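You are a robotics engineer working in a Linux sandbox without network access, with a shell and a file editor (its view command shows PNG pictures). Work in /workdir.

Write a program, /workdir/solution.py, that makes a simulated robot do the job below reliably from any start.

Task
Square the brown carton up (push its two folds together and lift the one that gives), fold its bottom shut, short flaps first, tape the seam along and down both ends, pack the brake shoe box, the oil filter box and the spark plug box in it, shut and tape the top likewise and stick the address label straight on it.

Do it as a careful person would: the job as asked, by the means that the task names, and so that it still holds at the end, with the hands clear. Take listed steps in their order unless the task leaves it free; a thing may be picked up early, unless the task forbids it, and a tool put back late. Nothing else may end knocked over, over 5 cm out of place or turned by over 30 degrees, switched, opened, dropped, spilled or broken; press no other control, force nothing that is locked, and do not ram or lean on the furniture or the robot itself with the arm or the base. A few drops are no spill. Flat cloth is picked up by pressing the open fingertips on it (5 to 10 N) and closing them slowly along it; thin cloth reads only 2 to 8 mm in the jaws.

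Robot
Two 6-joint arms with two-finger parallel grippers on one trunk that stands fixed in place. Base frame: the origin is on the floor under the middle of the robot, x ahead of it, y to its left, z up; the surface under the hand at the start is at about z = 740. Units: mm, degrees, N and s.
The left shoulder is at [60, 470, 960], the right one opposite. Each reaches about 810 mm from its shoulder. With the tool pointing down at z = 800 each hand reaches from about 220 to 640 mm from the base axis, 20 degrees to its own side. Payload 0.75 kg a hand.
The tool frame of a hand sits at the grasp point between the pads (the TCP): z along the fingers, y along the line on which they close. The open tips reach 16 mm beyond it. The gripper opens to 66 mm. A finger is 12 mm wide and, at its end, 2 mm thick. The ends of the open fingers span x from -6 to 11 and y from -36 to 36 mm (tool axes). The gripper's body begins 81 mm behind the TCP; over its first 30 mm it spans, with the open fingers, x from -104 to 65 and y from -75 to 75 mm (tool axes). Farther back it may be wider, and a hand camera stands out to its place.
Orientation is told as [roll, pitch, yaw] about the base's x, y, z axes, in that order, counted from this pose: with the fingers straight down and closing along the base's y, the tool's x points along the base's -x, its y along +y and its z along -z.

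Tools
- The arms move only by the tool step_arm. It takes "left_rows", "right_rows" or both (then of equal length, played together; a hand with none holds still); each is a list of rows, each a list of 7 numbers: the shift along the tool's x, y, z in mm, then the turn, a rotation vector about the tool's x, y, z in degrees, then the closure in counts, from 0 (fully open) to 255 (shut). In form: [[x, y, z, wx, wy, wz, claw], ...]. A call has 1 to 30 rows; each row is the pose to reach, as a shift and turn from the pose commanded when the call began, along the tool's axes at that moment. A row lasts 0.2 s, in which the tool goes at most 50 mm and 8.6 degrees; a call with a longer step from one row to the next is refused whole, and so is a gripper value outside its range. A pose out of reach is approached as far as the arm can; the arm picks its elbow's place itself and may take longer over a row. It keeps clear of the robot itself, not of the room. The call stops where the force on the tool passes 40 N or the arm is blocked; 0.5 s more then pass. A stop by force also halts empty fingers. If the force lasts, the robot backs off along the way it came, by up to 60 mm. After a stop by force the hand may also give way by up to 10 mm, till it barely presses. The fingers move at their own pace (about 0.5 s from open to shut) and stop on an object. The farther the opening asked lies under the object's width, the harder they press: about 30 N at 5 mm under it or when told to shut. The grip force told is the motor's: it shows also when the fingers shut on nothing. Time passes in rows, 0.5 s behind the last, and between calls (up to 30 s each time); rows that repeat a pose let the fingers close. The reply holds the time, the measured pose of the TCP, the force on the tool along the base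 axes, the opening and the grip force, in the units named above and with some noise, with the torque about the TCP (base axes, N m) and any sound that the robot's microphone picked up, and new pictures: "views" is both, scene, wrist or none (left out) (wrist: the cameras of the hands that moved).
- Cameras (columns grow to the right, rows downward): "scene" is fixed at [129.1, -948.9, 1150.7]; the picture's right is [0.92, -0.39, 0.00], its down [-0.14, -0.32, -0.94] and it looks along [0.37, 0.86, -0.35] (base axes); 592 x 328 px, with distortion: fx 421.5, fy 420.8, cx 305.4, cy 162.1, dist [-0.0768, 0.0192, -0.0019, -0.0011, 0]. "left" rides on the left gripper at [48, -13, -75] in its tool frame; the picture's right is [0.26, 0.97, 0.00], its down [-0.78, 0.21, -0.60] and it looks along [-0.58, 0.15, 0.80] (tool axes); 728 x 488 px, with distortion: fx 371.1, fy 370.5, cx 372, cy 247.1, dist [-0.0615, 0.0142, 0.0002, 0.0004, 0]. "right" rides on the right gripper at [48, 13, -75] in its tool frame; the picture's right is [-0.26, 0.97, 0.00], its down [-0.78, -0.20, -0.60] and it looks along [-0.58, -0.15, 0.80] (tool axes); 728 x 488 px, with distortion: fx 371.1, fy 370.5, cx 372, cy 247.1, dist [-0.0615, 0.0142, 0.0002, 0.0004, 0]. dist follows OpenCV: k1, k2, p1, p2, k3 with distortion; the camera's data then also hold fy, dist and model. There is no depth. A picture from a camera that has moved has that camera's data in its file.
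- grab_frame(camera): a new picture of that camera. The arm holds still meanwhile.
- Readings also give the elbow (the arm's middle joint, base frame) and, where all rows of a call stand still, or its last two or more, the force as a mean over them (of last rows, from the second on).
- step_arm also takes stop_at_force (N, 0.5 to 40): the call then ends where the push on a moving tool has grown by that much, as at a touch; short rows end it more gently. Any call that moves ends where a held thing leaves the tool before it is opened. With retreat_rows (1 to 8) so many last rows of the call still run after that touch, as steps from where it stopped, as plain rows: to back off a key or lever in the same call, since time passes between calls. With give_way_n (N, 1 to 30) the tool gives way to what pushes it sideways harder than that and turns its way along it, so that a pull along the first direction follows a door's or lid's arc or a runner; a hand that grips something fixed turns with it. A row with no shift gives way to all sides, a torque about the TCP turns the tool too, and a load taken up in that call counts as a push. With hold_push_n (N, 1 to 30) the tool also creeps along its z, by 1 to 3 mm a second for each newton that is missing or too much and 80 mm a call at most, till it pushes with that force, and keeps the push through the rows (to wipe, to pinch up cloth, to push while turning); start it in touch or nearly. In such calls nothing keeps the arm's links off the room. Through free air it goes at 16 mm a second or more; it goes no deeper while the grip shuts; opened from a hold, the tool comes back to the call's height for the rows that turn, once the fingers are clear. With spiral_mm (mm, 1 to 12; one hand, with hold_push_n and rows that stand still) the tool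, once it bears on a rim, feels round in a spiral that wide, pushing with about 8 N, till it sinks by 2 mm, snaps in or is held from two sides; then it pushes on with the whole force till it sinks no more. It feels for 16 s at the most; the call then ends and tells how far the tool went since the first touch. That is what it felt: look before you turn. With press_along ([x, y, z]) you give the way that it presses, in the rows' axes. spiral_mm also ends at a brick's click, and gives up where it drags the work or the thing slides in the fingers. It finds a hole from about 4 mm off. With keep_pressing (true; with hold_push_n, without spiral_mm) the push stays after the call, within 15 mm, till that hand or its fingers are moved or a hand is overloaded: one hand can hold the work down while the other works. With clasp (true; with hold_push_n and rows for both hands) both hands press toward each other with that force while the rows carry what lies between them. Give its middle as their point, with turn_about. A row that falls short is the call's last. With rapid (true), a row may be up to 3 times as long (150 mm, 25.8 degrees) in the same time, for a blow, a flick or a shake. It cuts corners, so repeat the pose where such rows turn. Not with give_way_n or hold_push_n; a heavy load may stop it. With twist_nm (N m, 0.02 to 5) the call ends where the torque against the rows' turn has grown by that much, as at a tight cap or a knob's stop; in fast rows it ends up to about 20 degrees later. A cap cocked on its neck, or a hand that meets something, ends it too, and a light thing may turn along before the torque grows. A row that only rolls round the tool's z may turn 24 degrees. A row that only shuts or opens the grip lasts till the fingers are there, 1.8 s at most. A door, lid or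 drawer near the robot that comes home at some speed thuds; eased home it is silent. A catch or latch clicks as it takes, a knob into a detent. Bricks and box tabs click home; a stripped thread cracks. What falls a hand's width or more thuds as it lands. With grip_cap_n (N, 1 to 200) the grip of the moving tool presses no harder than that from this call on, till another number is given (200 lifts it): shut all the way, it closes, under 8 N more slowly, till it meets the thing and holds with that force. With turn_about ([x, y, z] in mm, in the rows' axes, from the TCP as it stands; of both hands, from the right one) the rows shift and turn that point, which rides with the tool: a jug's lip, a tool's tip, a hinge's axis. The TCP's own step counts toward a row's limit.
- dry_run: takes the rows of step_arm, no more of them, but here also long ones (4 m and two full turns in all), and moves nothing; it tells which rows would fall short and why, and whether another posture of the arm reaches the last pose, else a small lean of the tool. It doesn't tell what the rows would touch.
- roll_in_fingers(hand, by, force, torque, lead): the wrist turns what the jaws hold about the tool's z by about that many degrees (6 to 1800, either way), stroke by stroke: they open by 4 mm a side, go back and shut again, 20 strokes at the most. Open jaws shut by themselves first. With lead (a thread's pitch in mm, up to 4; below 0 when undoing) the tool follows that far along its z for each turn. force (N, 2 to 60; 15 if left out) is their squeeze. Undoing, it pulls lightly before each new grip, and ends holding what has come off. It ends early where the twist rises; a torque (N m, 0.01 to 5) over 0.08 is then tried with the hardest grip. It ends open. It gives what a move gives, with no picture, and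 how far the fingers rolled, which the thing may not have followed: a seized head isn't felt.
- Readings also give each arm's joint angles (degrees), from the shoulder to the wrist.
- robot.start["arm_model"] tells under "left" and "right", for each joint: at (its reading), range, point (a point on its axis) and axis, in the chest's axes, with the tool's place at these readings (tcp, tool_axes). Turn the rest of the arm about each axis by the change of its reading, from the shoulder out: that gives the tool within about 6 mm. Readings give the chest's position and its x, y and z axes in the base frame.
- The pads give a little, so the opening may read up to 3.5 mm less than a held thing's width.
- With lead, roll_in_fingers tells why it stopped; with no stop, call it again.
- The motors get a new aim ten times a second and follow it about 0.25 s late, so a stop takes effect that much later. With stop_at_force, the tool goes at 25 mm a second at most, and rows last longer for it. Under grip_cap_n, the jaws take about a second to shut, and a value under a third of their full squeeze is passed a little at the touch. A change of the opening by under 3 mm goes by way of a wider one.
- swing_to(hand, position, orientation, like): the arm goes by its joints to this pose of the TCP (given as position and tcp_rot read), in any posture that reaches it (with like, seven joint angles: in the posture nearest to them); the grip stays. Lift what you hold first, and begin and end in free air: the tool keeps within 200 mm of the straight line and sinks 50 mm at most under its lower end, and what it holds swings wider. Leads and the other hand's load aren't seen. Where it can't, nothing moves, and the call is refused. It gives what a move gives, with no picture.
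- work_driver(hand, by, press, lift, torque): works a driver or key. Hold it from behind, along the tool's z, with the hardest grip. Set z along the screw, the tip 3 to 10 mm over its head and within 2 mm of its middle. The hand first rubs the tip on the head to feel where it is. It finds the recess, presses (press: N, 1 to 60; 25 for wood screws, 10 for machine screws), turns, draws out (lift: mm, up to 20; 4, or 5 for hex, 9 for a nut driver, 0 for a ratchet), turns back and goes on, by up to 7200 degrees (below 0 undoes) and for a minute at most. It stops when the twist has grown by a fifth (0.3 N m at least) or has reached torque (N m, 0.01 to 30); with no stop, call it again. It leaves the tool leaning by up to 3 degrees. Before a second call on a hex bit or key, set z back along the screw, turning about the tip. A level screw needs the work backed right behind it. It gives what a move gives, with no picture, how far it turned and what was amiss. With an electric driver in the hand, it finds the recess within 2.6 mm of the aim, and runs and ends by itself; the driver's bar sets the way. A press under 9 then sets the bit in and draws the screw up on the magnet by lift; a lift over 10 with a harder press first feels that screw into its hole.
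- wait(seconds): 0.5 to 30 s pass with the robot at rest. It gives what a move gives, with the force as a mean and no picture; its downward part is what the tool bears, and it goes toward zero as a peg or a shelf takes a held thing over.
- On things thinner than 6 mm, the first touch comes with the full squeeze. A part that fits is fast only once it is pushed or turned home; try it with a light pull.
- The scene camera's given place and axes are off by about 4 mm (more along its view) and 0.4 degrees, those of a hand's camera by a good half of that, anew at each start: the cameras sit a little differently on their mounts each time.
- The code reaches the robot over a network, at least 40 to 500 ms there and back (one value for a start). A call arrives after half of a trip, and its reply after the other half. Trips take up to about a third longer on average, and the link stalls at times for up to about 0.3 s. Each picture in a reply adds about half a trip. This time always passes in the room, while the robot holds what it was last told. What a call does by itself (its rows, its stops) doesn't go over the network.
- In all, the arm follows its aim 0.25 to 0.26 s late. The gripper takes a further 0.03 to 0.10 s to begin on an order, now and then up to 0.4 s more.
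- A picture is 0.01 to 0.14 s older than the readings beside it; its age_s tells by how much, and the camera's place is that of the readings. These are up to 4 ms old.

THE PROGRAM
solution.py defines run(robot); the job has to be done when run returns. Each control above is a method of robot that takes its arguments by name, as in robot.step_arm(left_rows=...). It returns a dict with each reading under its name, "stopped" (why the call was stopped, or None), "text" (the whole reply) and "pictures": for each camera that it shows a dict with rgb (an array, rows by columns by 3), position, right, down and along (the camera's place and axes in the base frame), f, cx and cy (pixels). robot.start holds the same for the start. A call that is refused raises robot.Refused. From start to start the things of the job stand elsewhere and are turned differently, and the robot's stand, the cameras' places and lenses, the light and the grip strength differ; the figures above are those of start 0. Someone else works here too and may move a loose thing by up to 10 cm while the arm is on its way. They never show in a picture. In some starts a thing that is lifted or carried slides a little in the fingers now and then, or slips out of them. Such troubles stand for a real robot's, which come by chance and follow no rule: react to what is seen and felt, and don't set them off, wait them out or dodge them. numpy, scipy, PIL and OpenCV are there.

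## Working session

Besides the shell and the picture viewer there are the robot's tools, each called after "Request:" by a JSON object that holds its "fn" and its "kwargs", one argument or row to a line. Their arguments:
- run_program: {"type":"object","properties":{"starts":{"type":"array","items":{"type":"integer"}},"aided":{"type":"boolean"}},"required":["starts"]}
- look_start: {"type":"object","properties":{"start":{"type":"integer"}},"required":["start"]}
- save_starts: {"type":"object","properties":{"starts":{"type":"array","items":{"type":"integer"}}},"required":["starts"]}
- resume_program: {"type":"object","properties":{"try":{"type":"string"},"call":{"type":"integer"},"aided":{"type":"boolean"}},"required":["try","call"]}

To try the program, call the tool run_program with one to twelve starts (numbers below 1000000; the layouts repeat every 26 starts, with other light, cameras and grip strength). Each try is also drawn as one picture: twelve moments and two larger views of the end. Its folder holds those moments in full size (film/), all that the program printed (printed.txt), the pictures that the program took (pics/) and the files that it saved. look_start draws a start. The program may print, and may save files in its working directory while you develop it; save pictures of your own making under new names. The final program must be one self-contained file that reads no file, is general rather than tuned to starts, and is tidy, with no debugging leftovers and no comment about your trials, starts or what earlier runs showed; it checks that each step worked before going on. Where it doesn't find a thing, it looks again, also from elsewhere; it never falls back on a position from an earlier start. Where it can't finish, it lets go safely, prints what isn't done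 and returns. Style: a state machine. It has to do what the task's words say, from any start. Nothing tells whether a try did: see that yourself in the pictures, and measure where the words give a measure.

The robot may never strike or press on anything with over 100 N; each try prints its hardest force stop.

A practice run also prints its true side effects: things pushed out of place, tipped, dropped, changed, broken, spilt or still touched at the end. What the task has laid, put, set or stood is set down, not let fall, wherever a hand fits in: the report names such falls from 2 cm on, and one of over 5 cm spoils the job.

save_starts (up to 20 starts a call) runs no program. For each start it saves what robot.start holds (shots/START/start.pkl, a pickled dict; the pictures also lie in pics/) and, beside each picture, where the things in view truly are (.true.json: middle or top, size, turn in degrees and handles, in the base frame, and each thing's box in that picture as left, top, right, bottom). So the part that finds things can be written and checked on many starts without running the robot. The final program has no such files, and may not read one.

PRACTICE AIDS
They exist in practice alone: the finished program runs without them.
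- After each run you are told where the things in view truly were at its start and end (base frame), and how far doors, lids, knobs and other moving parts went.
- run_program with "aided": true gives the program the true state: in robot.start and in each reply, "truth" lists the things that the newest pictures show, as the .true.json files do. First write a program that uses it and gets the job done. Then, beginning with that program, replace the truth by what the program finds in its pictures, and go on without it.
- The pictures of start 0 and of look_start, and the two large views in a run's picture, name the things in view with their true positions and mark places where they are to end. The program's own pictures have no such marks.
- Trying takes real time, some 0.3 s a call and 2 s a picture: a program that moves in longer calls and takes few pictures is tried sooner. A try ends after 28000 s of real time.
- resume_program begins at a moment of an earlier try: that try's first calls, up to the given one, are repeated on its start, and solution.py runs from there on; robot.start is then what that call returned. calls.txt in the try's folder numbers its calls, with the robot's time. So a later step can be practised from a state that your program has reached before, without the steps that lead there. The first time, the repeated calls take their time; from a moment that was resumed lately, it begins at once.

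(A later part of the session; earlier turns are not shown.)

```bash
cd /workdir; cat fin/mot.py fin/pln.py
```

```text
# Servo model, per joint: sag (degrees per N m of weight), friction at rest and its growth with the load.
SAG = vec(0, 0.154, 0.11, 0.6, 0.4, 0)
STICK = vec(0.24, 0.15, 0.10, 0.30, 0.12, 0.42)
STICK_LOAD = vec(0, 0.07, 0.085, 0.1, 0.06, 0.5)
FLEX = vec(0, 0.02, -0.16, 0, 0, 0)
GIVE = vec(0.78, 0.2, 0.17, 0.6, 0.4, 2.0)
PARK = vec(0, -20, 115, 0, 80, 0)
OPEN, SHUT = 66.0, 0.0
NO_PUSH = np.zeros(3)


class Trouble(Exception):
    """A step did not work."""


class NoWay(Trouble):
    """An arm cannot get to a pose."""


class Stopped(Trouble):
    """The robot ended a move early."""


def other(hand):
    return HANDS[hand == 'left']


class Arm:
    """One arm: turns true tool poses into commands, allowing for its mount, joint offsets, sag and friction."""

    def __init__(self, hand, reading):
        self.hand, self.shoulder, self.offset = hand, SHOULDER[hand], np.zeros(6)
        self.empty()
        self.take(reading)
        self.opening, self.adrift = self.width, True
        self.adopt()

    def empty(self):
        """No load (mass, centre), nothing held (name, boxes in tool axes); pushes act at the fingertips."""
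        self.load, self.holds, self.held, self.point = (0.0, np.zeros(3)), None, [], TIP

    def take(self, reading):
        self.read = read_pose(self.hand, reading)
        q = ik(SHOULDER[self.hand], self.read, joints(self.hand, reading))
        self.q_read = joints(self.hand, reading) if q is None else q
        self.width = reading[self.hand + '_gripper_width']

    def adopt(self):
        """Takes the pose that the arm is in as its goal."""
        self.sent, self.q, self.goal = self.read.copy(), self.bent() + self.offset, self.actual
        self.way, self.bias, self.press = np.zeros(6), np.zeros(6), NO_PUSH

    def weight(self, q):
        T, P, A = chain(self.shoulder, q)
        tau = np.zeros(6)
        for mass, at, n in ((0.8, (P[1] + P[2]) / 2, 2), (0.75, (P[2] + P[3]) / 2, 3),
                            (1.0, apply(T, (0, 0, -120)), 6), (self.load[0], apply(T, self.load[1]), 6)):
            d = at - P[:n]
            tau[:n] += 0.00981 * mass * (A[:n, 1] * d[:, 0] - A[:n, 0] * d[:, 1])
        return tau

    def bent(self):
        return self.q_read + FLEX * self.weight(self.q_read)

    @property
    def actual(self):
        return fk(self.shoulder, self.bent() + self.offset)

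    def lag(self):
        """Where the pushing point is, seen from where it should be."""
        return apply(self.actual, self.point) - apply(self.goal, self.point)

    def blocks(self):
        held = [(self.goal @ T, half) for T, half in self.held]
        return hand_blocks(self.goal, self.width) + link_blocks(self.shoulder, self.q) + held

    def step(self, q, way, press=NO_PUSH):
        """A moment of a move, with the pose to command for it."""
        tau, (T, P, A) = self.weight(q), chain(self.shoulder, q)
        aimed = q - self.offset - (FLEX + SAG) * tau + way * (STICK + STICK_LOAD * np.abs(tau)) + self.bias
        if press.any():
            aimed += GIVE * (A * np.cross(apply(T, self.point) - P, press)).sum(1) / 1000
        aimed = np.clip(aimed, np.maximum(Q_LO + 0.1, (-180, -180, 17, -180, -180, -180)), Q_HI - 0.1)
        return T, q, way, press, self.opening, fk(SHOULDER[self.hand], aimed)

    def row(self, opening, command):
        D = inv(self.sent) @ command
        return [*map(float, D[:3, 3]), *map(float, logm(D[:3, :3])), min(255, max(0, round(255 * (1 - opening / OPEN))))]

    def reaches(self, poses, q):
        for T in poses:
            q = ik(self.shoulder, T, q)
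            if q is None or slack(q - self.offset) < 1.5:
                return False
        return True


class Body:
    """Both arms. `heard` gathers the sounds that the robot picks up."""

    def __init__(self, robot):
        self.robot, self.heard = robot, []
        self.arm = {h: Arm(h, robot.start) for h in HANDS}

    def call(self, name, **arguments):
        try:
            reply = getattr(self.robot, name)(**arguments)
        except self.robot.Refused as why:
            raise NoWay(f'{name} was refused: {why}')
        if 'left_position' in reply:
            for arm in self.arm.values():
                arm.take(reply)
        self.heard += [line for line in reply['text'].splitlines() if line.startswith('heard')]
        return reply

    def hears(self, sound):
        """Whether the sound came since this was last asked."""
        heard, self.heard = self.heard, []
        return any(sound in line for line in heard)

    def move(self, poses=None, press=None, widths=None, speed=8.0, turn=4.0, hold=0):
        """Plays tool poses, the hands in step; `press` holds the push to have at each pose, or at the last."""
        plan = {h: np.reshape(p, (-1, 4, 4)) for h, p in (poses or {}).items()}
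        for h in {**(widths or {}), **(press or {})}:
            plan.setdefault(h, self.arm[h].goal[None])
            self.arm[h].opening = (widths or {}).get(h, self.arm[h].opening)
        count, keys = max(len(p) for p in plan.values()), {}
        for h, p in plan.items():
            arm = self.arm[h]
            push = np.reshape((press or {}).get(h, arm.press), (-1, 3))
            push = push if len(push) == count else np.linspace(arm.press, push[-1], count + 1)[1:]
            keys[h] = [(arm.goal, arm.press)] + [(p[min(i, len(p) - 1)], push[i]) for i in range(count)]
        rows = {h: [] for h in plan}
        for i in range(count):
            gaps = [(*apart(k[i][0], k[i + 1][0]), np.linalg.norm(k[i + 1][1] - k[i][1])) for k in keys.values()]
            n = max(1, math.ceil((np.array(gaps) / (speed, turn, 2.0)).max() - 1e-6))
            for h, k in keys.items():
                (A, a), (B, b) = k[i], k[i + 1]
                rows[h] += [(blend(A, B, s), a + s * (b - a)) for s in np.arange(1, n + 1) / n]
        steps = {h: [] for h in plan}
        for h in plan:
            arm = self.arm[h]
            q, way, turning = arm.q, arm.way, arm.q
            for T, push in rows[h] + rows[h][-1:] * hold:
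                q = ik(arm.shoulder, T, q)
                if q is None or slack(q - arm.offset) < min(0.5, slack(arm.q - arm.offset) - 0.5):
                    raise NoWay(f'the {h} arm does not reach {np.round(T[:3, 3])}')
                moved = np.abs(q - turning) > 0.06
                way, turning = np.where(moved, np.sign(q - turning), way), np.where(moved, q, turning)
                steps[h].append(arm.step(q, way, push))
        self.send(steps)

    def play(self, plan, first, last, **how):
        """Plays the keys from `first` to `last` of each hand's run."""
        self.move({h: run.poses[first:last + 1] for h, run in plan.items()},
                  {h: run.pushes[first:last + 1] for h, run in plan.items()}, **how)

    def send(self, steps):
        spread, before = {h: [] for h in steps}, {h: self.arm[h].sent for h in steps}
        for row in zip(*steps.values()):
            n = max(1, math.ceil((np.array([apart(before[h], s[-1]) for h, s in zip(steps, row)]) / (49.0, 8.4)).max()))
            for h, s in zip(steps, row):
                spread[h] += [(*s[:-1], blend(before[h], s[-1], (k + 1) / n)) for k in range(n)]
                before[h] = s[-1]
        total = len(next(iter(spread.values())))
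        size = math.ceil(total / math.ceil(total / 30))
        for first in range(0, total, size):
            rows = {h + '_rows': [self.arm[h].row(*step[-2:]) for step in s[first:first + size]] for h, s in spread.items()}
            reply = self.call('step_arm', **rows)
            stopped = reply['stopped'] or 'out of reach' in reply['text'] and 'a pose was out of reach'
            for h, s in spread.items():
                arm = self.arm[h]
                arm.goal, arm.q, arm.way, arm.press, _, arm.sent = s[first:first + size][-1]
                if stopped:
                    arm.adopt()
                    arm.adrift = True
            if stopped:
                raise Stopped(stopped)

    def grip(self, hand, width):
        self.move(widths={hand: width}, hold=3)
        return self.arm[hand].width

    def travel(self, hand, q, blocks, width=None):
        """Goes through free air to these joint angles, round the obstacles and the other arm."""
        arm = self.arm[hand]
        width = arm.opening if width is None else width
        held = [ball for T, half in arm.held for ball in balls((-half, half), T)]
        blocks = [*blocks, *self.arm[other(hand)].blocks()]
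        if Room(arm, blocks, arm.width if held else width, held).gap(q) < 1:
            raise NoWay(f'something is where the {hand} hand has to go')
        passing = arm.opening if held else min(width, arm.opening)
        path = Room(arm, blocks, arm.width if held else passing, held).way(arm.q, q)
        if path is None:
            raise NoWay(f'the {hand} arm finds no clear way')
        arm.bias, arm.opening, steps, before = np.zeros(6), passing, [], arm.q
        for p in path:
            n = 1 + int(np.max(np.abs(p - before) / (3.5, 3.5, 4.5, 6, 6, 7)) * (1.6 if held else 1))
            way = np.where(np.abs(p - before) > 0.06, np.sign(p - before), arm.way)
            steps += [arm.step(before + s * (p - before), way) for s in np.arange(1, n + 1) / n]
            before = p
        arm.opening = width
        self.send({hand: steps + [arm.step(q, way)] * 2 * (width > passing)})
        if arm.adrift:
            self.anchor(arm)

    def anchor(self, arm):
        """Rows are relative, so after a stop the command is tied to a known pose again."""
        like = np.insert((arm.q - arm.offset) * SIGN[arm.hand], 2, 0)
        with contextlib.suppress(NoWay):
            arm.adrift = bool(self.call('swing_to', hand=arm.hand, position=arm.sent[:3, 3].tolist(),
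                                        orientation=to_rpy(arm.sent[:3, :3]).tolist(), like=like.tolist())['stopped'])

    def settle(self, *hands, within=1.2):
        """Takes out what is left of the error in free air."""
        for _ in range(3):
            steps = {}
            for arm in (self.arm[h] for h in hands):
                off, turned = apart(arm.actual, arm.goal)
                if off > within or turned > within * 0.7:
                    error = arm.q - arm.bent() - arm.offset
                    big = np.abs(error) > 0.05
                    arm.bias = arm.bias + np.where(big & ((np.sign(error) == arm.way) | (np.abs(error) > 0.4)), error, 0)
                    steps[arm.hand] = [arm.step(arm.q, np.where(big, np.sign(error), arm.way), arm.press)]
            if not steps:
                return
            self.send(steps)


def turns(axis, degrees):
    """Rotations about one axis by many angles."""
    return Rot.from_rotvec(np.outer(degrees, axis), degrees=True).as_matrix()


def poses_at(at, R, point):
    """Tool poses with the axes R that put the tool's `point` at `at`."""
    T = np.tile(np.eye(4), (len(R), 1, 1))
    T[:, :3, :3], T[:, :3, 3] = R, at - np.einsum('nij,nj->ni', R, np.broadcast_to(point, (len(R), 3)))
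    return T


def all_axes():
    """Tool axes spread evenly over all that point level or down."""
    axes = []
    for tilt in range(0, 91, 10):
        for around in np.linspace(0, 360, 1 + int(32 * math.sin(math.radians(tilt))), endpoint=False):
            axes.append(rz(around) @ ry(tilt) @ rz(-around) @ DOWN @ turns(EZ, range(0, 360, 18)))
    return np.concatenate(axes)


AXES = all_axes()


def ik_all(shoulder, T):
    """Joint angles for many poses."""
    T = inv(shoulder) @ T
    w = T[:, :3, 3] - WRIST * T[:, :3, 2]
    r = np.hypot(w[:, 0], w[:, 1])
    c = np.clip((r * r + w[:, 2] ** 2 - UPPER ** 2 - FORE ** 2) / (2 * UPPER * FORE), -1, 1)
    bend = np.arccos(c)
    q1 = np.degrees(np.arctan2(w[:, 1], w[:, 0]))
    q2 = np.degrees(np.arctan2(r, w[:, 2]) - np.arctan2(FORE * np.sin(bend), UPPER + FORE * c)) - UPPER_BEND
    q3 = np.degrees(bend) + UPPER_BEND
    M = (turns(EZ, q1) @ turns(EY, q2 + q3)).transpose(0, 2, 1) @ T[:, :3, :3]
    q5 = np.degrees(np.arccos(np.clip(M[:, 2, 2], -1, 1)))
    q4, q6 = np.degrees(np.arctan2(M[:, 1, 2], M[:, 0, 2])), np.degrees(np.arctan2(M[:, 2, 1], -M[:, 2, 0]))
    return np.column_stack([q1, q2, q3, q4, q5, q6])


class Key:
    """A moment of a move: the poses that would do, their costs, what must stay clear, and the push to have."""

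    def __init__(self, poses, blocks, cost=0.0, width=0.0, touch=True, push=(0, 0, 0), held=()):
        self.poses, self.blocks, self.width, self.touch = np.reshape(poses, (-1, 4, 4)), list(blocks), width, touch
        self.cost, self.push, self.held = np.zeros(len(self.poses)) + cost, np.array(push, float), held

    def options(self, arm, more=(), most=200):
        """Joint angles, poses and costs of the choices that are in reach and clear, also of the boxes in `more`."""
        q = ik_all(arm.shoulder, self.poses)
        room = np.minimum(np.minimum(q - arm.offset - Q_LO, Q_HI - q + arm.offset).min(1), q[:, 2] - 22)
        cost = self.cost + (np.maximum(14 - room, 0) / 5) ** 2
        keep = np.flatnonzero(room > 3.5)
        keep = keep[np.argsort(cost[keep])][:4 * most]
        q, T, cost = q[keep], self.poses[keep], cost[keep]
        if not len(q):
            return q, T, cost
        blocks = [*self.blocks, *more, ROBOT_STAND]
        shape = np.array([*hand_balls(self.width, 12 if self.touch else 0), *self.held])
        share = np.clip((15 - shape[:, 2]) / 60, 0.1, 1) if self.touch else 1
        world = shape[:, :3] @ T[:, :3, :3].transpose(0, 2, 1) + T[:, None, :3, 3]
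        gap = ((distances(world, blocks, 56) - shape[:, 3]) / share).min(1)
        elbow = apply(arm.shoulder, turns(EZ, q[:, 0]) @ turns(EY, q[:, 1]) @ vec(60, 0, 300))
        wrist = T[:, :3, 3] - WRIST * T[:, :3, 2]
        forearm = elbow[:, None] + np.linspace(0.3, 1, 8)[:, None] * (wrist - elbow)[:, None]
        gap = np.minimum(gap, distances(forearm, blocks, 60).min(1) - 38)
        cost = cost + (np.maximum(20 - gap, 0) / 5) ** 2
        keep = np.flatnonzero(gap > 2)
        keep = keep[np.argsort(cost[keep])][:2 * most]
        return q[keep], T[keep], cost[keep]


def pointing(at, blocks, toward, spread=60.0, **more):
    """The shut fingertips at a point, the hand pointing roughly `toward`."""
    off = np.degrees(np.arccos(np.clip(AXES[:, :, 2] @ unit(toward), -1, 1)))
    near = off < spread
    return Key(poses_at(at, AXES[near], TIP - EZ), blocks, 2 * (off[near] / spread) ** 2, **more)


class Run:
    """One hand's way through its keys: a pose, joint angles and a push for each."""

    def __init__(self, keys, poses, q, cost):
        self.poses, self.q, self.cost = poses, q, cost
        self.pushes, self.widths = [key.push for key in keys], [key.width for key in keys]


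def choose(arm, keys, start=None, beside=None):
    """The cheapest smooth run through the keys, clear of the other hand's run; None if there is none."""
    layers, before, total = [], None if start is None else start[None], np.zeros(1)
    for i, key in enumerate(keys):
        at = min(i, len(beside.poses) - 1) if beside else 0
        q, T, cost = key.options(arm, hand_blocks(beside.poses[at], beside.widths[at]) if beside else ())
        if not len(q):
            return None
        if before is None:
            total, came = cost + np.abs(q - arm.q) @ vec(0, 0, 0, 1, 1, 1) / 200, None
        else:
            step = np.abs(q[:, None] - before[None])
            ways = total + (step[..., 3:] ** 2).sum(-1) / 400 + np.where(step.max(-1) > 60, np.inf, 0)
            total, came = cost + ways.min(1), ways.argmin(1)
        layers.append((q, T, came))
        before = q
    k, poses, angles = int(total.argmin()), [], []
    for q, T, came in layers[::-1]:
        poses.insert(0, T[k])
        angles.insert(0, q[k])
        k = None if came is None else came[k]
    between = [blend(A, B, s) for A, B in zip(poses, poses[1:]) for s in (0.25, 0.5, 0.75, 1)]
    if np.isfinite(total.min()) and arm.reaches(between, angles[0]):
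        return Run(keys, poses, angles, float(total.min()))
    return None


def cost_of(plan):
    return sum(run.cost for run in plan.values()) if plan else math.inf
```

```bash
cd /workdir; cat fin/obj.py fin/eye.py fin/vis.py; cat dev/wrap.py; cat dev/build.sh dev/stop.py
```

```text
class Thing:
    """Something that stands on a level: its frame, the solids that show in pictures and the boxes that it fills."""

    def __init__(self, T, looks, fills):
        self.T, self.looks, self.fills = T, looks, fills

    def at(self, T):
        thing = copy.copy(self)
        thing.T = T
        return thing

    def shape(self):
        return [(self.T @ T, solid, colour) for T, solid, colour in self.looks]

    def blocks(self):
        return [(self.T @ T, half) for T, half in self.fills]


def part(xs, ys, zs):
    return block(np.eye(4), xs, ys, zs)


class Box(Thing):
    def __init__(self, colour, length, width, height):
        x, y = (-length / 2, length / 2), (-width / 2, width / 2)
        looks = solids([part(x, y, (height * 0.6, height))], colour + '+white') + solids([part(x, y, (0, height * 0.6))])
        super().__init__(np.eye(4), looks, [part(x, y, (0, height))])
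        self.colour, self.size = colour, vec(length, width, height)

    def tumbled(self):
        """The box as it lies on its two largest faces."""
        a, b, c = sorted(self.size, reverse=True)
        return [Box(self.colour, a, b, c), Box(self.colour, a, c, b)]


BOXES = {'brake shoe box': Box('red', 116, 54, 34), 'oil filter box': Box('green', 50, 50, 40),
         'spark plug box': Box('yellow', 86, 24, 24)}

# The tape gun lies on its side: x toward its nose, z up. It runs along -y when its nose is down.
ROLLER, HANDLE_MIDDLE = vec(141, -51, 29), vec(-89.4, -16.3, 29)
GUN = Thing(np.eye(4),
            [(np.eye(4), drum(36.5, 10.2, 54.3, 6.3, 54), 'tape'), (np.eye(4), drum(36.5, 10.2, 35.4, 6.3, 55.5), 'red'),
             (np.eye(4), prism([(82, 32), (126, -45), (127, -44), (83, 33)], 5, 53), 'tape'),
             (pose(HANDLE_MIDDLE), brick(66.4, 10.2, 18.6, 7.8), 'red'),
             *solids([part((120, 156), (-64, -18), (4, 54)), part((-30, 120), (-48, 0), (0, 4)), part((-24, 0), (-32, 0), (4, 46))])],
            [part((-156, -22), (-27, -5), (10, 48)), part((-22, 94), (-46, 64), (0, 58)), part((94, 154), (-63, -15), (0, 54))])


def gun_in_hand(hold):
    """The gun's frame in tool axes. `hold`: where the handle is gripped (along, across, up), its hang and its play."""
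    along, across, up, hang, play = hold
    return inv(pose((along, HANDLE_MIDDLE[1] + across + 0.3 * play, up), rz(-play) @ ry(-hang) @ DOWN))


# The label lies on its feeder and juts out toward -y.
LABEL_LENGTH, LABEL_WIDTH, LABEL = 114.0, 76.0, pose((0, -27, 75), rz(90))
FEEDER = Thing(np.eye(4), solids([part((-38, 38), (-84, 30), (74.5, 75))], 'paper') + solids([part((-59, 59), (-54, 58), (40, 74))], 'dark'),
               [part((-60, 60), (-60, 60), (0, 75))])
JUTTING_LABEL = Thing(np.eye(4), [], [part((-38, 38), (-84, -58), (68, 78))])
STUCK_LABEL = Thing(np.eye(4), solids([part((-57, 57), (-38, 38), (0, 0.5))], 'paper'), [])

# The leaflet leans away from its lower edge, which runs along y.
LEAFLET = Thing(np.eye(4), [], [block(pose(0 * EX, ry(30)), (-5, 100), (-320, 320), (-10, 310))])
FLAT = Thing(np.eye(4), solids(Carton(pose(6.1 * EZ)).blocks(), 'card'), [])


# Joint angles from which the hands' cameras see the table from many sides.
SURVEY = {'left': [(14, 7, 119, -52, 70, -62), (-9, 10, 116, -58, 50, -116), (-69, 24, 82, 14, 58, -107),
                   (-45, 50, 37, 6, 110, 42), (-66, 50, 42, 31, 95, 127), (-67, 22, 96, 57, 34, 105)],
          'right': [(34, 28, 82, -33, 99, -70), (54, 42, 57, -37, 100, -98), (47, 47, 44, 3, 103, 91),
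                    (62, 42, 49, -6, 85, 84), (36, 16, 113, 87, 24, 81), (-60, 7, 125, 49, 81, 19)]}
UNSEEN = [part((100, 900), (-900, 900), (TABLE, 830)), part((570, 900), (-550, 150), (TABLE, 1005))]

# How far the unknowns may be off. An arm: joints, camera (shift, turn), shoulder (shift, tilt). Then the fixed camera.
ARM_DOUBT, SCENE_DOUBT = [2.5] * 6 + [0.4] * 3 + [0.3] * 3 + [4, 3, 2, 0.35, 0.35], [4, 4, 7, 0.4, 0.4, 0.4]
UNKNOWNS = {'left': slice(0, 17), 'right': slice(17, 34), 'scene': slice(34, 40)}


class Eyes:
    """The three cameras, and what they tell about the robot's own errors."""

    def __init__(self, body):
        self.body, self.errors = body, np.zeros(40)
        self.mount, self.grey, self.clear = dict(CAMERA), {}, {}

    def look(self, camera):
        view = View(camera, self.body.call('grab_frame', camera=camera)['pictures'][camera])
        view.robot = solids([part((-400, 160), (-700, 700), (800, 833))])
        for hand, arm in self.body.arm.items():
            if hand == camera:
                view.q, view.open = arm.bent(), arm.width > OPEN - 3
            else:
                view.robot += solids(arm.blocks())
        return self.prepare(view)

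    def prepare(self, view):
        """Gives a picture its camera's true pose, its colours and the part that the fingers leave free."""
        view.T = self.place(view, self.errors[UNKNOWNS[view.camera]])
        view.colours, view.free = Colours(view.rgb, self.grey.get(view.camera)), np.zeros((view.h, view.w), np.float32)
        view.free[4:-4, 4:-4] = 1
        if view.camera in self.clear:
            view.free *= self.clear[view.camera] if view.open else self.beside_fingers([view])
        return view

    @staticmethod
    def beside_fingers(views):
        dark = (np.mean([view.colours['dark'] for view in views], 0) > 0.8).astype(np.uint8)
        dark[:100] = 0
        return 1 - cv2.dilate(cv2.morphologyEx(dark, cv2.MORPH_OPEN, np.ones((7, 7))), np.ones((9, 9)))

    @staticmethod
    def shoulder(hand, errors):
        return SHOULDER[hand] @ pose(errors[12:15], expm((*errors[15:17], 0)))

    def place(self, view, errors):
        if view.camera == 'scene':
            return view.told @ pose(errors[:3], expm(errors[3:]))
        tool = fk(self.shoulder(view.camera, errors), view.q + errors[:6])
        return tool @ self.mount[view.camera] @ pose(errors[6:9], expm(errors[9:12]))

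    def learn_cameras(self, views):
        """Each camera's colour cast and, for the hands, its place against the fingertips and their outline."""
        for camera in UNKNOWNS:
            own = [view for view in views if view.camera == camera]
            self.grey[camera] = np.median([view.colours.grey for view in own], 0)
            if camera in HANDS:
                self.mount[camera] = pose(camera_shift(camera, own)) @ CAMERA[camera]
                self.clear[camera] = self.beside_fingers(own)
        for view in views:
            self.prepare(view)

    def calibrate(self, views, things, reaches, spacing):
        """Fits the robot's errors and the things' places together, so that all pictures agree; gives the share that does."""
        first, count = dict(things), len(self.errors)
        shape = functools.lru_cache(64)(lambda name, *x: first[name].at(shifted(first[name].T, x)).shape())
        place = functools.lru_cache(64)(lambda view, *x: self.place(view, np.array(x)))
        fit = Fit(views, lambda x: sum((shape(name, *d) for name, d in zip(first, x[count:].reshape(-1, 3))), []),
                  ARM_DOUBT * 2 + SCENE_DOUBT + [40, 40, 10] * len(first), (), reaches, spacing,
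                  np.append(self.errors, np.zeros(3 * len(first))), lambda view, x: place(view, *x[UNKNOWNS[view.camera]]))
        self.errors = fit.x[:count]
        for name, d in zip(first, fit.x[count:].reshape(-1, 3)):
            things[name] = first[name].at(shifted(first[name].T, d))
        for hand, arm in self.body.arm.items():
            errors = self.errors[UNKNOWNS[hand]]
            arm.q = arm.q - arm.offset + errors[:6]
            arm.shoulder, arm.offset = self.shoulder(hand, errors), errors[:6]
            arm.goal = fk(arm.shoulder, arm.q)
        return fit.support


def locate(views, thing, around=(), radius=0.0, turns_tried=(0,), step=8.0):
    """The thing where the pictures show it, within a radius of where it is thought to be, and the fit that says so."""
    def shapes(start):
        return lambda x: start.at(shifted(start.T, x)).shape()

    if radius:
        thing = thing.at(shifted(thing.T, hunt(views, shapes(thing), radius, turns_tried, around, step)))
    fit = Fit(views, shapes(thing), [20, 20, 10], around, spacing=4.0)
    return thing.at(shifted(thing.T, fit.x)), fit


def find_box(views, box, around=(), barred=(), level=TABLE):
    middle = thickest(views, box.colour, level + box.size[2], box.size[1] + 10, barred)
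    return locate(views, box.at(pose((*middle, level))), around, 32, range(0, 180, 15), 5)


def find_gun(views):
    roll = thickest(views, 'tape', TABLE + 53, 100)
    tries = [locate(views, GUN.at(pose((*roll, TABLE), rz(yaw)) @ pose((-40, -8, 0))), (), 60, (-20, -10, 0, 10, 20))
             for yaw in (0, 45, -45)]
    return max(tries, key=lambda found: found[1].count)


def find_feeder(views):
    middles = itertools.product((480, 620), (-60, 80, 220))
    tries = [locate(views, FEEDER.at(pose((*middle, TABLE), rz(-90))), (), 100, range(-40, 41, 10)) for middle in middles]
    return max(tries, key=lambda found: found[1].count * found[1].support)


def find_line(views, middles, yaws, reach, judge):
    """The straight line on the table, as a frame with x across it, whose two sides `judge` likes best; and its score."""
    along, best = np.linspace(-reach, reach, 26), (None, -np.inf)
    for yaw in yaws:
        line, score = middles[:, None] + along[:, None] * rz(yaw)[:, 1], 0.0
        for view in views:
            near, far = (view.project(line + side * 5 * rz(yaw)[:, 0]) for side in (-1, 1))
            rise = np.log((sample(view.colours.light, far) + 0.01) / (sample(view.colours.light, near) + 0.01))
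            grey = view.colours['paper'] * view.free
            score += judge(np.clip(rise / 0.15, -1, 1) * sample(grey, near), sample(grey, far), sample(view.free, far))
        if score.max() > best[1]:
            best = (pose(middles[score.argmax()], rz(yaw)), score.max())
    return best


def find_leaflet(views):
    """The leaflet, from the straight edge beyond which the table turns brighter."""
    middles = np.array(list(itertools.product(np.arange(500, 860, 3.0), np.arange(-330, 0, 60.0), [TABLE])))
    foot, score = find_line(views, middles, range(-20, 21, 2), 200, lambda rise, grey, free: (rise * grey).sum(1))
    return LEAFLET.at(foot) if score > 8 else None


def find_table(views):
    """The table's near and left edges, as frames with x pointing off the table."""
    def judge(rise, grey, free):
        return np.abs((rise * free).sum(1))

    near = np.array([(x, -50, TABLE) for x in np.arange(140, 380, 4.0)])
    left = np.array([(450, y, TABLE) for y in np.arange(250, 640, 4.0)])
    return [find_line(views, near, range(168, 193), 300, judge)[0], find_line(views, left, range(78, 103), 170, judge)[0]]


def fit_carton(views, carton, around, radius=0.0):
    """The carton's place, squareness and open flaps as the pictures show them."""
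    flat = carton.shear < 10
    loose = [] if flat else [flap for flap, angle in carton.flaps.items() if angle < 70 and flap[1] * carton.T[2, 1] > -0.5]

    def built(x):
        flaps = {flap: carton.flaps[flap] + turn for flap, turn in zip(loose, x[4:])}
        return carton.but(shifted(carton.T, x), carton.shear + x[3] * (not flat), flaps).over_table()

    def shape(x):
        return solids(built(x).blocks(), 'card+tape')

    if radius:
        shift = hunt(views, lambda x: shape(np.append(x, 0)), radius, range(-40, 41, 10), around, 10)
        carton = carton.but(T=shifted(carton.T, shift))
    fit = Fit(views, shape, [25, 25, 10, 4] + [8] * len(loose), around, (30, 18, 10, 6, 4), 7.0)
    return built(fit.x), fit


def other_ways(carton):
    """The carton opened by other amounts while its flaps are straight, and tipped on other sides once it is square."""
    front = pose(carton.wall('front')[:3, 3], rz(carton.yaw))
    if carton.T[2, 2] > 0.9:
        yield from (Carton(front @ pose(ry(-shear) @ vec(75, 0, 0)), shear) for shear in (2, 88, 30, 60))
    else:
        yield carton
    if carton.shear > 60:
        yield from (carton.but(carton.T @ pose(0 * EX, expm(tip))) for tip in (90 * EX, -90 * EX, 90 * EY, -90 * EY, 180 * EX))


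def find_carton(views, carton, around):
    """The carton where it is thought to be, else wherever it has got to and however it has come to lie."""
    best = fit_carton(views, carton, around)
    for way in other_ways(carton):
        if best[1].support > 0.66:
            break
        best = max(best, fit_carton(views, way.over_table(), around, 150), key=lambda pair: pair[1].support * math.sqrt(pair[1].count))
    return best


def fit_hold(view, tool, width, hold, doubt):
    """How the gun sits in the right hand, from that hand's picture."""
    view.free = np.ones((view.h, view.w), np.float32)
    view.colours.smooth = 70 * np.log(cv2.GaussianBlur(view.colours.smooth, (0, 0), 1.2) + 6)
    finger = ((9, 0, 16), (9, 2, 16), (-2, 0, 16), (-2, 2, 16), (27, 30, -45), (27, 6, -45), (-20, 6, -45), (-20, 30, -45))
    fingers = [(tool, Solid([(x, side * (width / 2 + y), z) for x, y, z in finger]), None) for side in (-1, 1)]

    def shape(x):
        return GUN.at(tool @ gun_in_hand(hold + x)).shape()

    starts = [vec(0, 0, 0, hang, play) * np.array(doubt) for hang in (0, -1, 1) for play in (0, -1, 1)]
    fit = max((Fit([view], shape, doubt, fingers, (40, 25, 14, 8, 5), 1.0, start) for start in starts), key=lambda fit: fit.count)
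    return hold + fit.x, fit

class View:
    """A picture with its lens and the camera's pose (columns: right, down, along)."""

    def __init__(self, camera, pic):
        self.camera, self.keen = camera, 0.4 if camera == 'scene' else 1.0
        self.rgb = np.ascontiguousarray(pic['rgb'])
        self.h, self.w = self.rgb.shape[:2]
        self.K = np.array([[pic['f'], 0, pic['cx']], [0, pic.get('fy', pic['f']), pic['cy']], [0, 0, 1.0]])
        self.dist = np.array(pic.get('dist', np.zeros(5)), float)
        u, _, vt = np.linalg.svd(np.column_stack([pic['right'], pic['down'], pic['along']]))
        self.T = self.told = pose(pic['position'], u @ vt)

    def project(self, P, T=None):
        T = self.T if T is None else T
        c = (np.asarray(P, float) - T[:3, 3]) @ T[:3, :3]
        z = np.maximum(c[..., 2], 1e-3)
        x, y = c[..., 0] / z, c[..., 1] / z
        r2 = np.minimum(x * x + y * y, 2.5)
        k1, k2, p1, p2, k3 = self.dist
        s = 1 + r2 * (k1 + r2 * (k2 + r2 * k3))
        xc, yc = np.clip(x, -2, 2), np.clip(y, -2, 2)
        u = x * s + 2 * p1 * xc * yc + p2 * (r2 + 2 * xc * xc)
        v = y * s + p1 * (r2 + 2 * yc * yc) + 2 * p2 * xc * yc
        return np.stack([self.K[0, 0] * u + self.K[0, 2], self.K[1, 1] * v + self.K[1, 2]], -1)

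    def shows(self, px):
        return sample(self.free, px[None])[0] > 0.9 if len(px) else np.zeros(0, bool)


CAMERA = {hand: pose((47.6, -12.5 * side, -75), aim((-0.5766, 0.1524 * side, 0.8027), (-0.7759, 0.2057 * side, -0.5964)))
          for hand, side in zip(HANDS, (1, -1))}


# ---- dev wrapper (not part of the final program)
import pickle, zlib, base64, io, time, traceback, sys
np.set_printoptions(suppress=True, precision=1, linewidth=200)
LOG = open('out.txt', 'w'); DET = open('det.txt', 'w')
STOP_AT = globals().get('STOP_AT'); CK = globals().get('CK')
def log(*a): print(*a, file=LOG, flush=True); print(*a, file=DET, flush=True)
class D: n = 0; t = 0; truth = {}; fresh = {}; robot = None; pics = []
class Pk(pickle.Pickler):
    def persistent_id(s, o):
        if isinstance(o, type) and globals().get(o.__name__) is o: return o.__name__
        if o is D.robot: return 'ROBOT'
class Un(pickle.Unpickler):
    def persistent_load(s, p): return D.robot if p == 'ROBOT' else globals()[p]
def dump(o, name):
    f = io.BytesIO(); Pk(f).dump(o); open(name, 'wb').write(zlib.compress(f.getvalue()))
_call, _look, _fit_carton, _fit_hold, _locate = Body.call, Eyes.look, fit_carton, fit_hold, locate
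def call(s, name, **a):
    try: r = _call(s, name, **a)
    except NoWay as e: log('  REFUSED', str(e)[:200]); raise
    D.n += 1; D.t = r.get('t', D.t)
    if name == 'grab_frame':
        for t in r.get('truth') or []: D.truth[t['name']] = D.fresh[t['name']] = t
    else:
        D.fresh = {}
        hs = [h for h in HANDS if h + '_rows' in a or a.get('hand') == h]
        who = '>'.join(f'{f.name}:{f.lineno}' for f in traceback.extract_stack()[:-1] if f.name not in ('call', 'send', 'run', 'enter', '<module>', 'play') and 'solution' in f.filename)
        snd = ' '.join(l for l in r['text'].splitlines() if l.startswith('heard'))
        D.pending = (hs, f'{D.n} t{D.t:.0f} {who} rows{len(a.get(hs[0] + "_rows", []))} {snd} {r["stopped"] or ""}', r)
        odd = [l for l in r['text'].splitlines() if 'joints allow' not in l and not l.startswith(('left_', 'right_', 't:', 'chest', 'heard', 'stopped'))]
        if odd and globals().get('ODD', 1): print('   TEXT', ' // '.join(odd)[:400], file=DET)
        if r['stopped']: log(f'  #{D.n} STOP {r["stopped"][:110]} in {who}')
        D.body = s
    return r
D.pending = None
def flush():
    if D.pending:
        hs, line, r = D.pending; D.pending = None
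        print(line, *[f'| {h[0]} at{apply(D.body.arm[h].actual, D.body.arm[h].point).round()} lag{D.body.arm[h].lag()} p{D.body.arm[h].press} F{np.round(r[h + "_force"])} w{D.body.arm[h].width}' for h in hs], file=DET, flush=True)
def call2(s, name, **a):
    flush(); return call(s, name, **a)
Body.call = call2
def look(s, c):
    v = _look(s, c); v.n = D.n
    dump(dict(n=D.n, camera=c, T=v.T, robot=v.robot, open=getattr(v, 'open', 0), q=getattr(v, 'q', 0), truth=dict(D.fresh),
              tool={h: (a.actual, a.width) for h, a in s.body.arm.items()}, carton=D.job.carton, things=D.job.things, packed=D.job.packed, hold=D.job.hold), f'v{D.n:03d}.pk')
    return v
Eyes.look = look
def kerr(k):
    out = []
    for name, t in D.fresh.items():
        w = name.split()
        if name == 'brown carton': out.insert(0, f'front{k.wall("front")[:3, 3] - t["centre"]}')
        elif name == 'brown carton left wall': out.append(f'shear {k.shear:.0f}/{t["now"]:.0f}')
        elif name == 'brown carton back wall': out.insert(0, f'back{k.wall("back")[:3, 3] - t["centre"]}')
        elif name.endswith('flap') and (w[3] == 'top') == (k.T[2, 1] > 0): out.append(f'{w[2][0]}{w[3][0]} {k.flaps[w[2], TOP if w[3] == "top" else BOTTOM]:.0f}/{t["now"]:.0f}')
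    return f'({k.T[0, 3]:.0f},{k.T[1, 3]:.0f},{k.yaw:.0f}) ' + ' '.join(out)
def terr(name, th):
    t = D.truth.get('red tape gun' if name == GUN_NAME else name)
    return f'{name[:5]}{th.T[:2, 3].round()}' + (f'{np.append(th.T[:2, 3] - t["centre"][:2], wrap(heading(th.T[:3, 0]) - t["yaw"], 90))}' if t and 'yaw' in t else '')
def fit_carton(views, carton, around, radius=0.0):
    k, f = _fit_carton(views, carton, around, radius)
    if len(views) > 1 or radius: log(f'  #{D.n} fit_carton r{radius} {f.support:.2f} n{f.count} moved {k.T[:2, 3] - carton.T[:2, 3]} {wrap(k.yaw - carton.yaw):.0f}', kerr(k))
    return k, f
def fit_hold(view, tool, width, hold, doubt):
    h, f = _fit_hold(view, tool, width, hold, doubt); t = D.fresh.get('red tape gun')
    log(f'  #{D.n} hold {h} {f.support:.2f} n{f.count}', (apply(tool @ gun_in_hand(h), (0, 0, 29)) - t['centre']) if t else ''); return h, f
_span = Job.span
def span(s):
    r = _span(s); log(f'  #{D.n} span {r:.1f}'); return r
Job.span = span
_sight = Bench.sight
def sight(s, name, hand):
    r = _sight(s, name, hand); log(f'  #{D.n} sight', terr(name, s.thing(name)), 'NONE' if r is None else ''); return r
Bench.sight = sight
def enter(s, state):
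    flush(); name = state.__name__
    dump((s, name, D.n), f'ck{D.n:03d}_{name}.pk'); log(f'#{D.n} t{D.t:.0f} cpu{time.process_time():.0f} == {name}')
    if STOP_AT and STOP_AT(s, name): raise SystemError
    try: return state()
    except Trouble as e:
        log(f'  #{D.n} TROUBLE', e, '>'.join(f'{f.name}:{f.lineno}' for f in traceback.extract_tb(sys.exc_info()[2])[1:])); raise
    finally:
        if name == 'survey' and s.carton: D.fresh = D.truth; log('  ', kerr(s.carton)[:70], *[terr(n, t) for n, t in s.things.items() if n != LABEL_NAME])
Job.enter = enter
def run(robot):
    D.robot = robot
    if CK: job, name, D.n = Un(io.BytesIO(zlib.decompress(base64.b64decode(CK)))).load()
    else: job, name = Job(robot), 'survey'
    D.job = job
    try: globals().get('EXPERIMENT', lambda j, n: j.run(getattr(j, n)))(job, name)
    except SystemError: pass
    except Exception: log(traceback.format_exc()[-900:])
    flush(); log(f'#{D.n} t{D.t:.0f} cpu{time.process_time():.0f} END')
#!/bin/bash
# build.sh [extra dev files] -> solution.py
cd /workdir/fin; cat kin.py vis.py geo.py pln.py mot.py per.py cal.py obj.py eye.py way.py job.py > /tmp/core.py
cd /workdir/dev; cat /tmp/core.py "$@" > ../solution.py; python3 -m py_compile ../solution.py
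STOP_AT=lambda s,n: n=='label'
```

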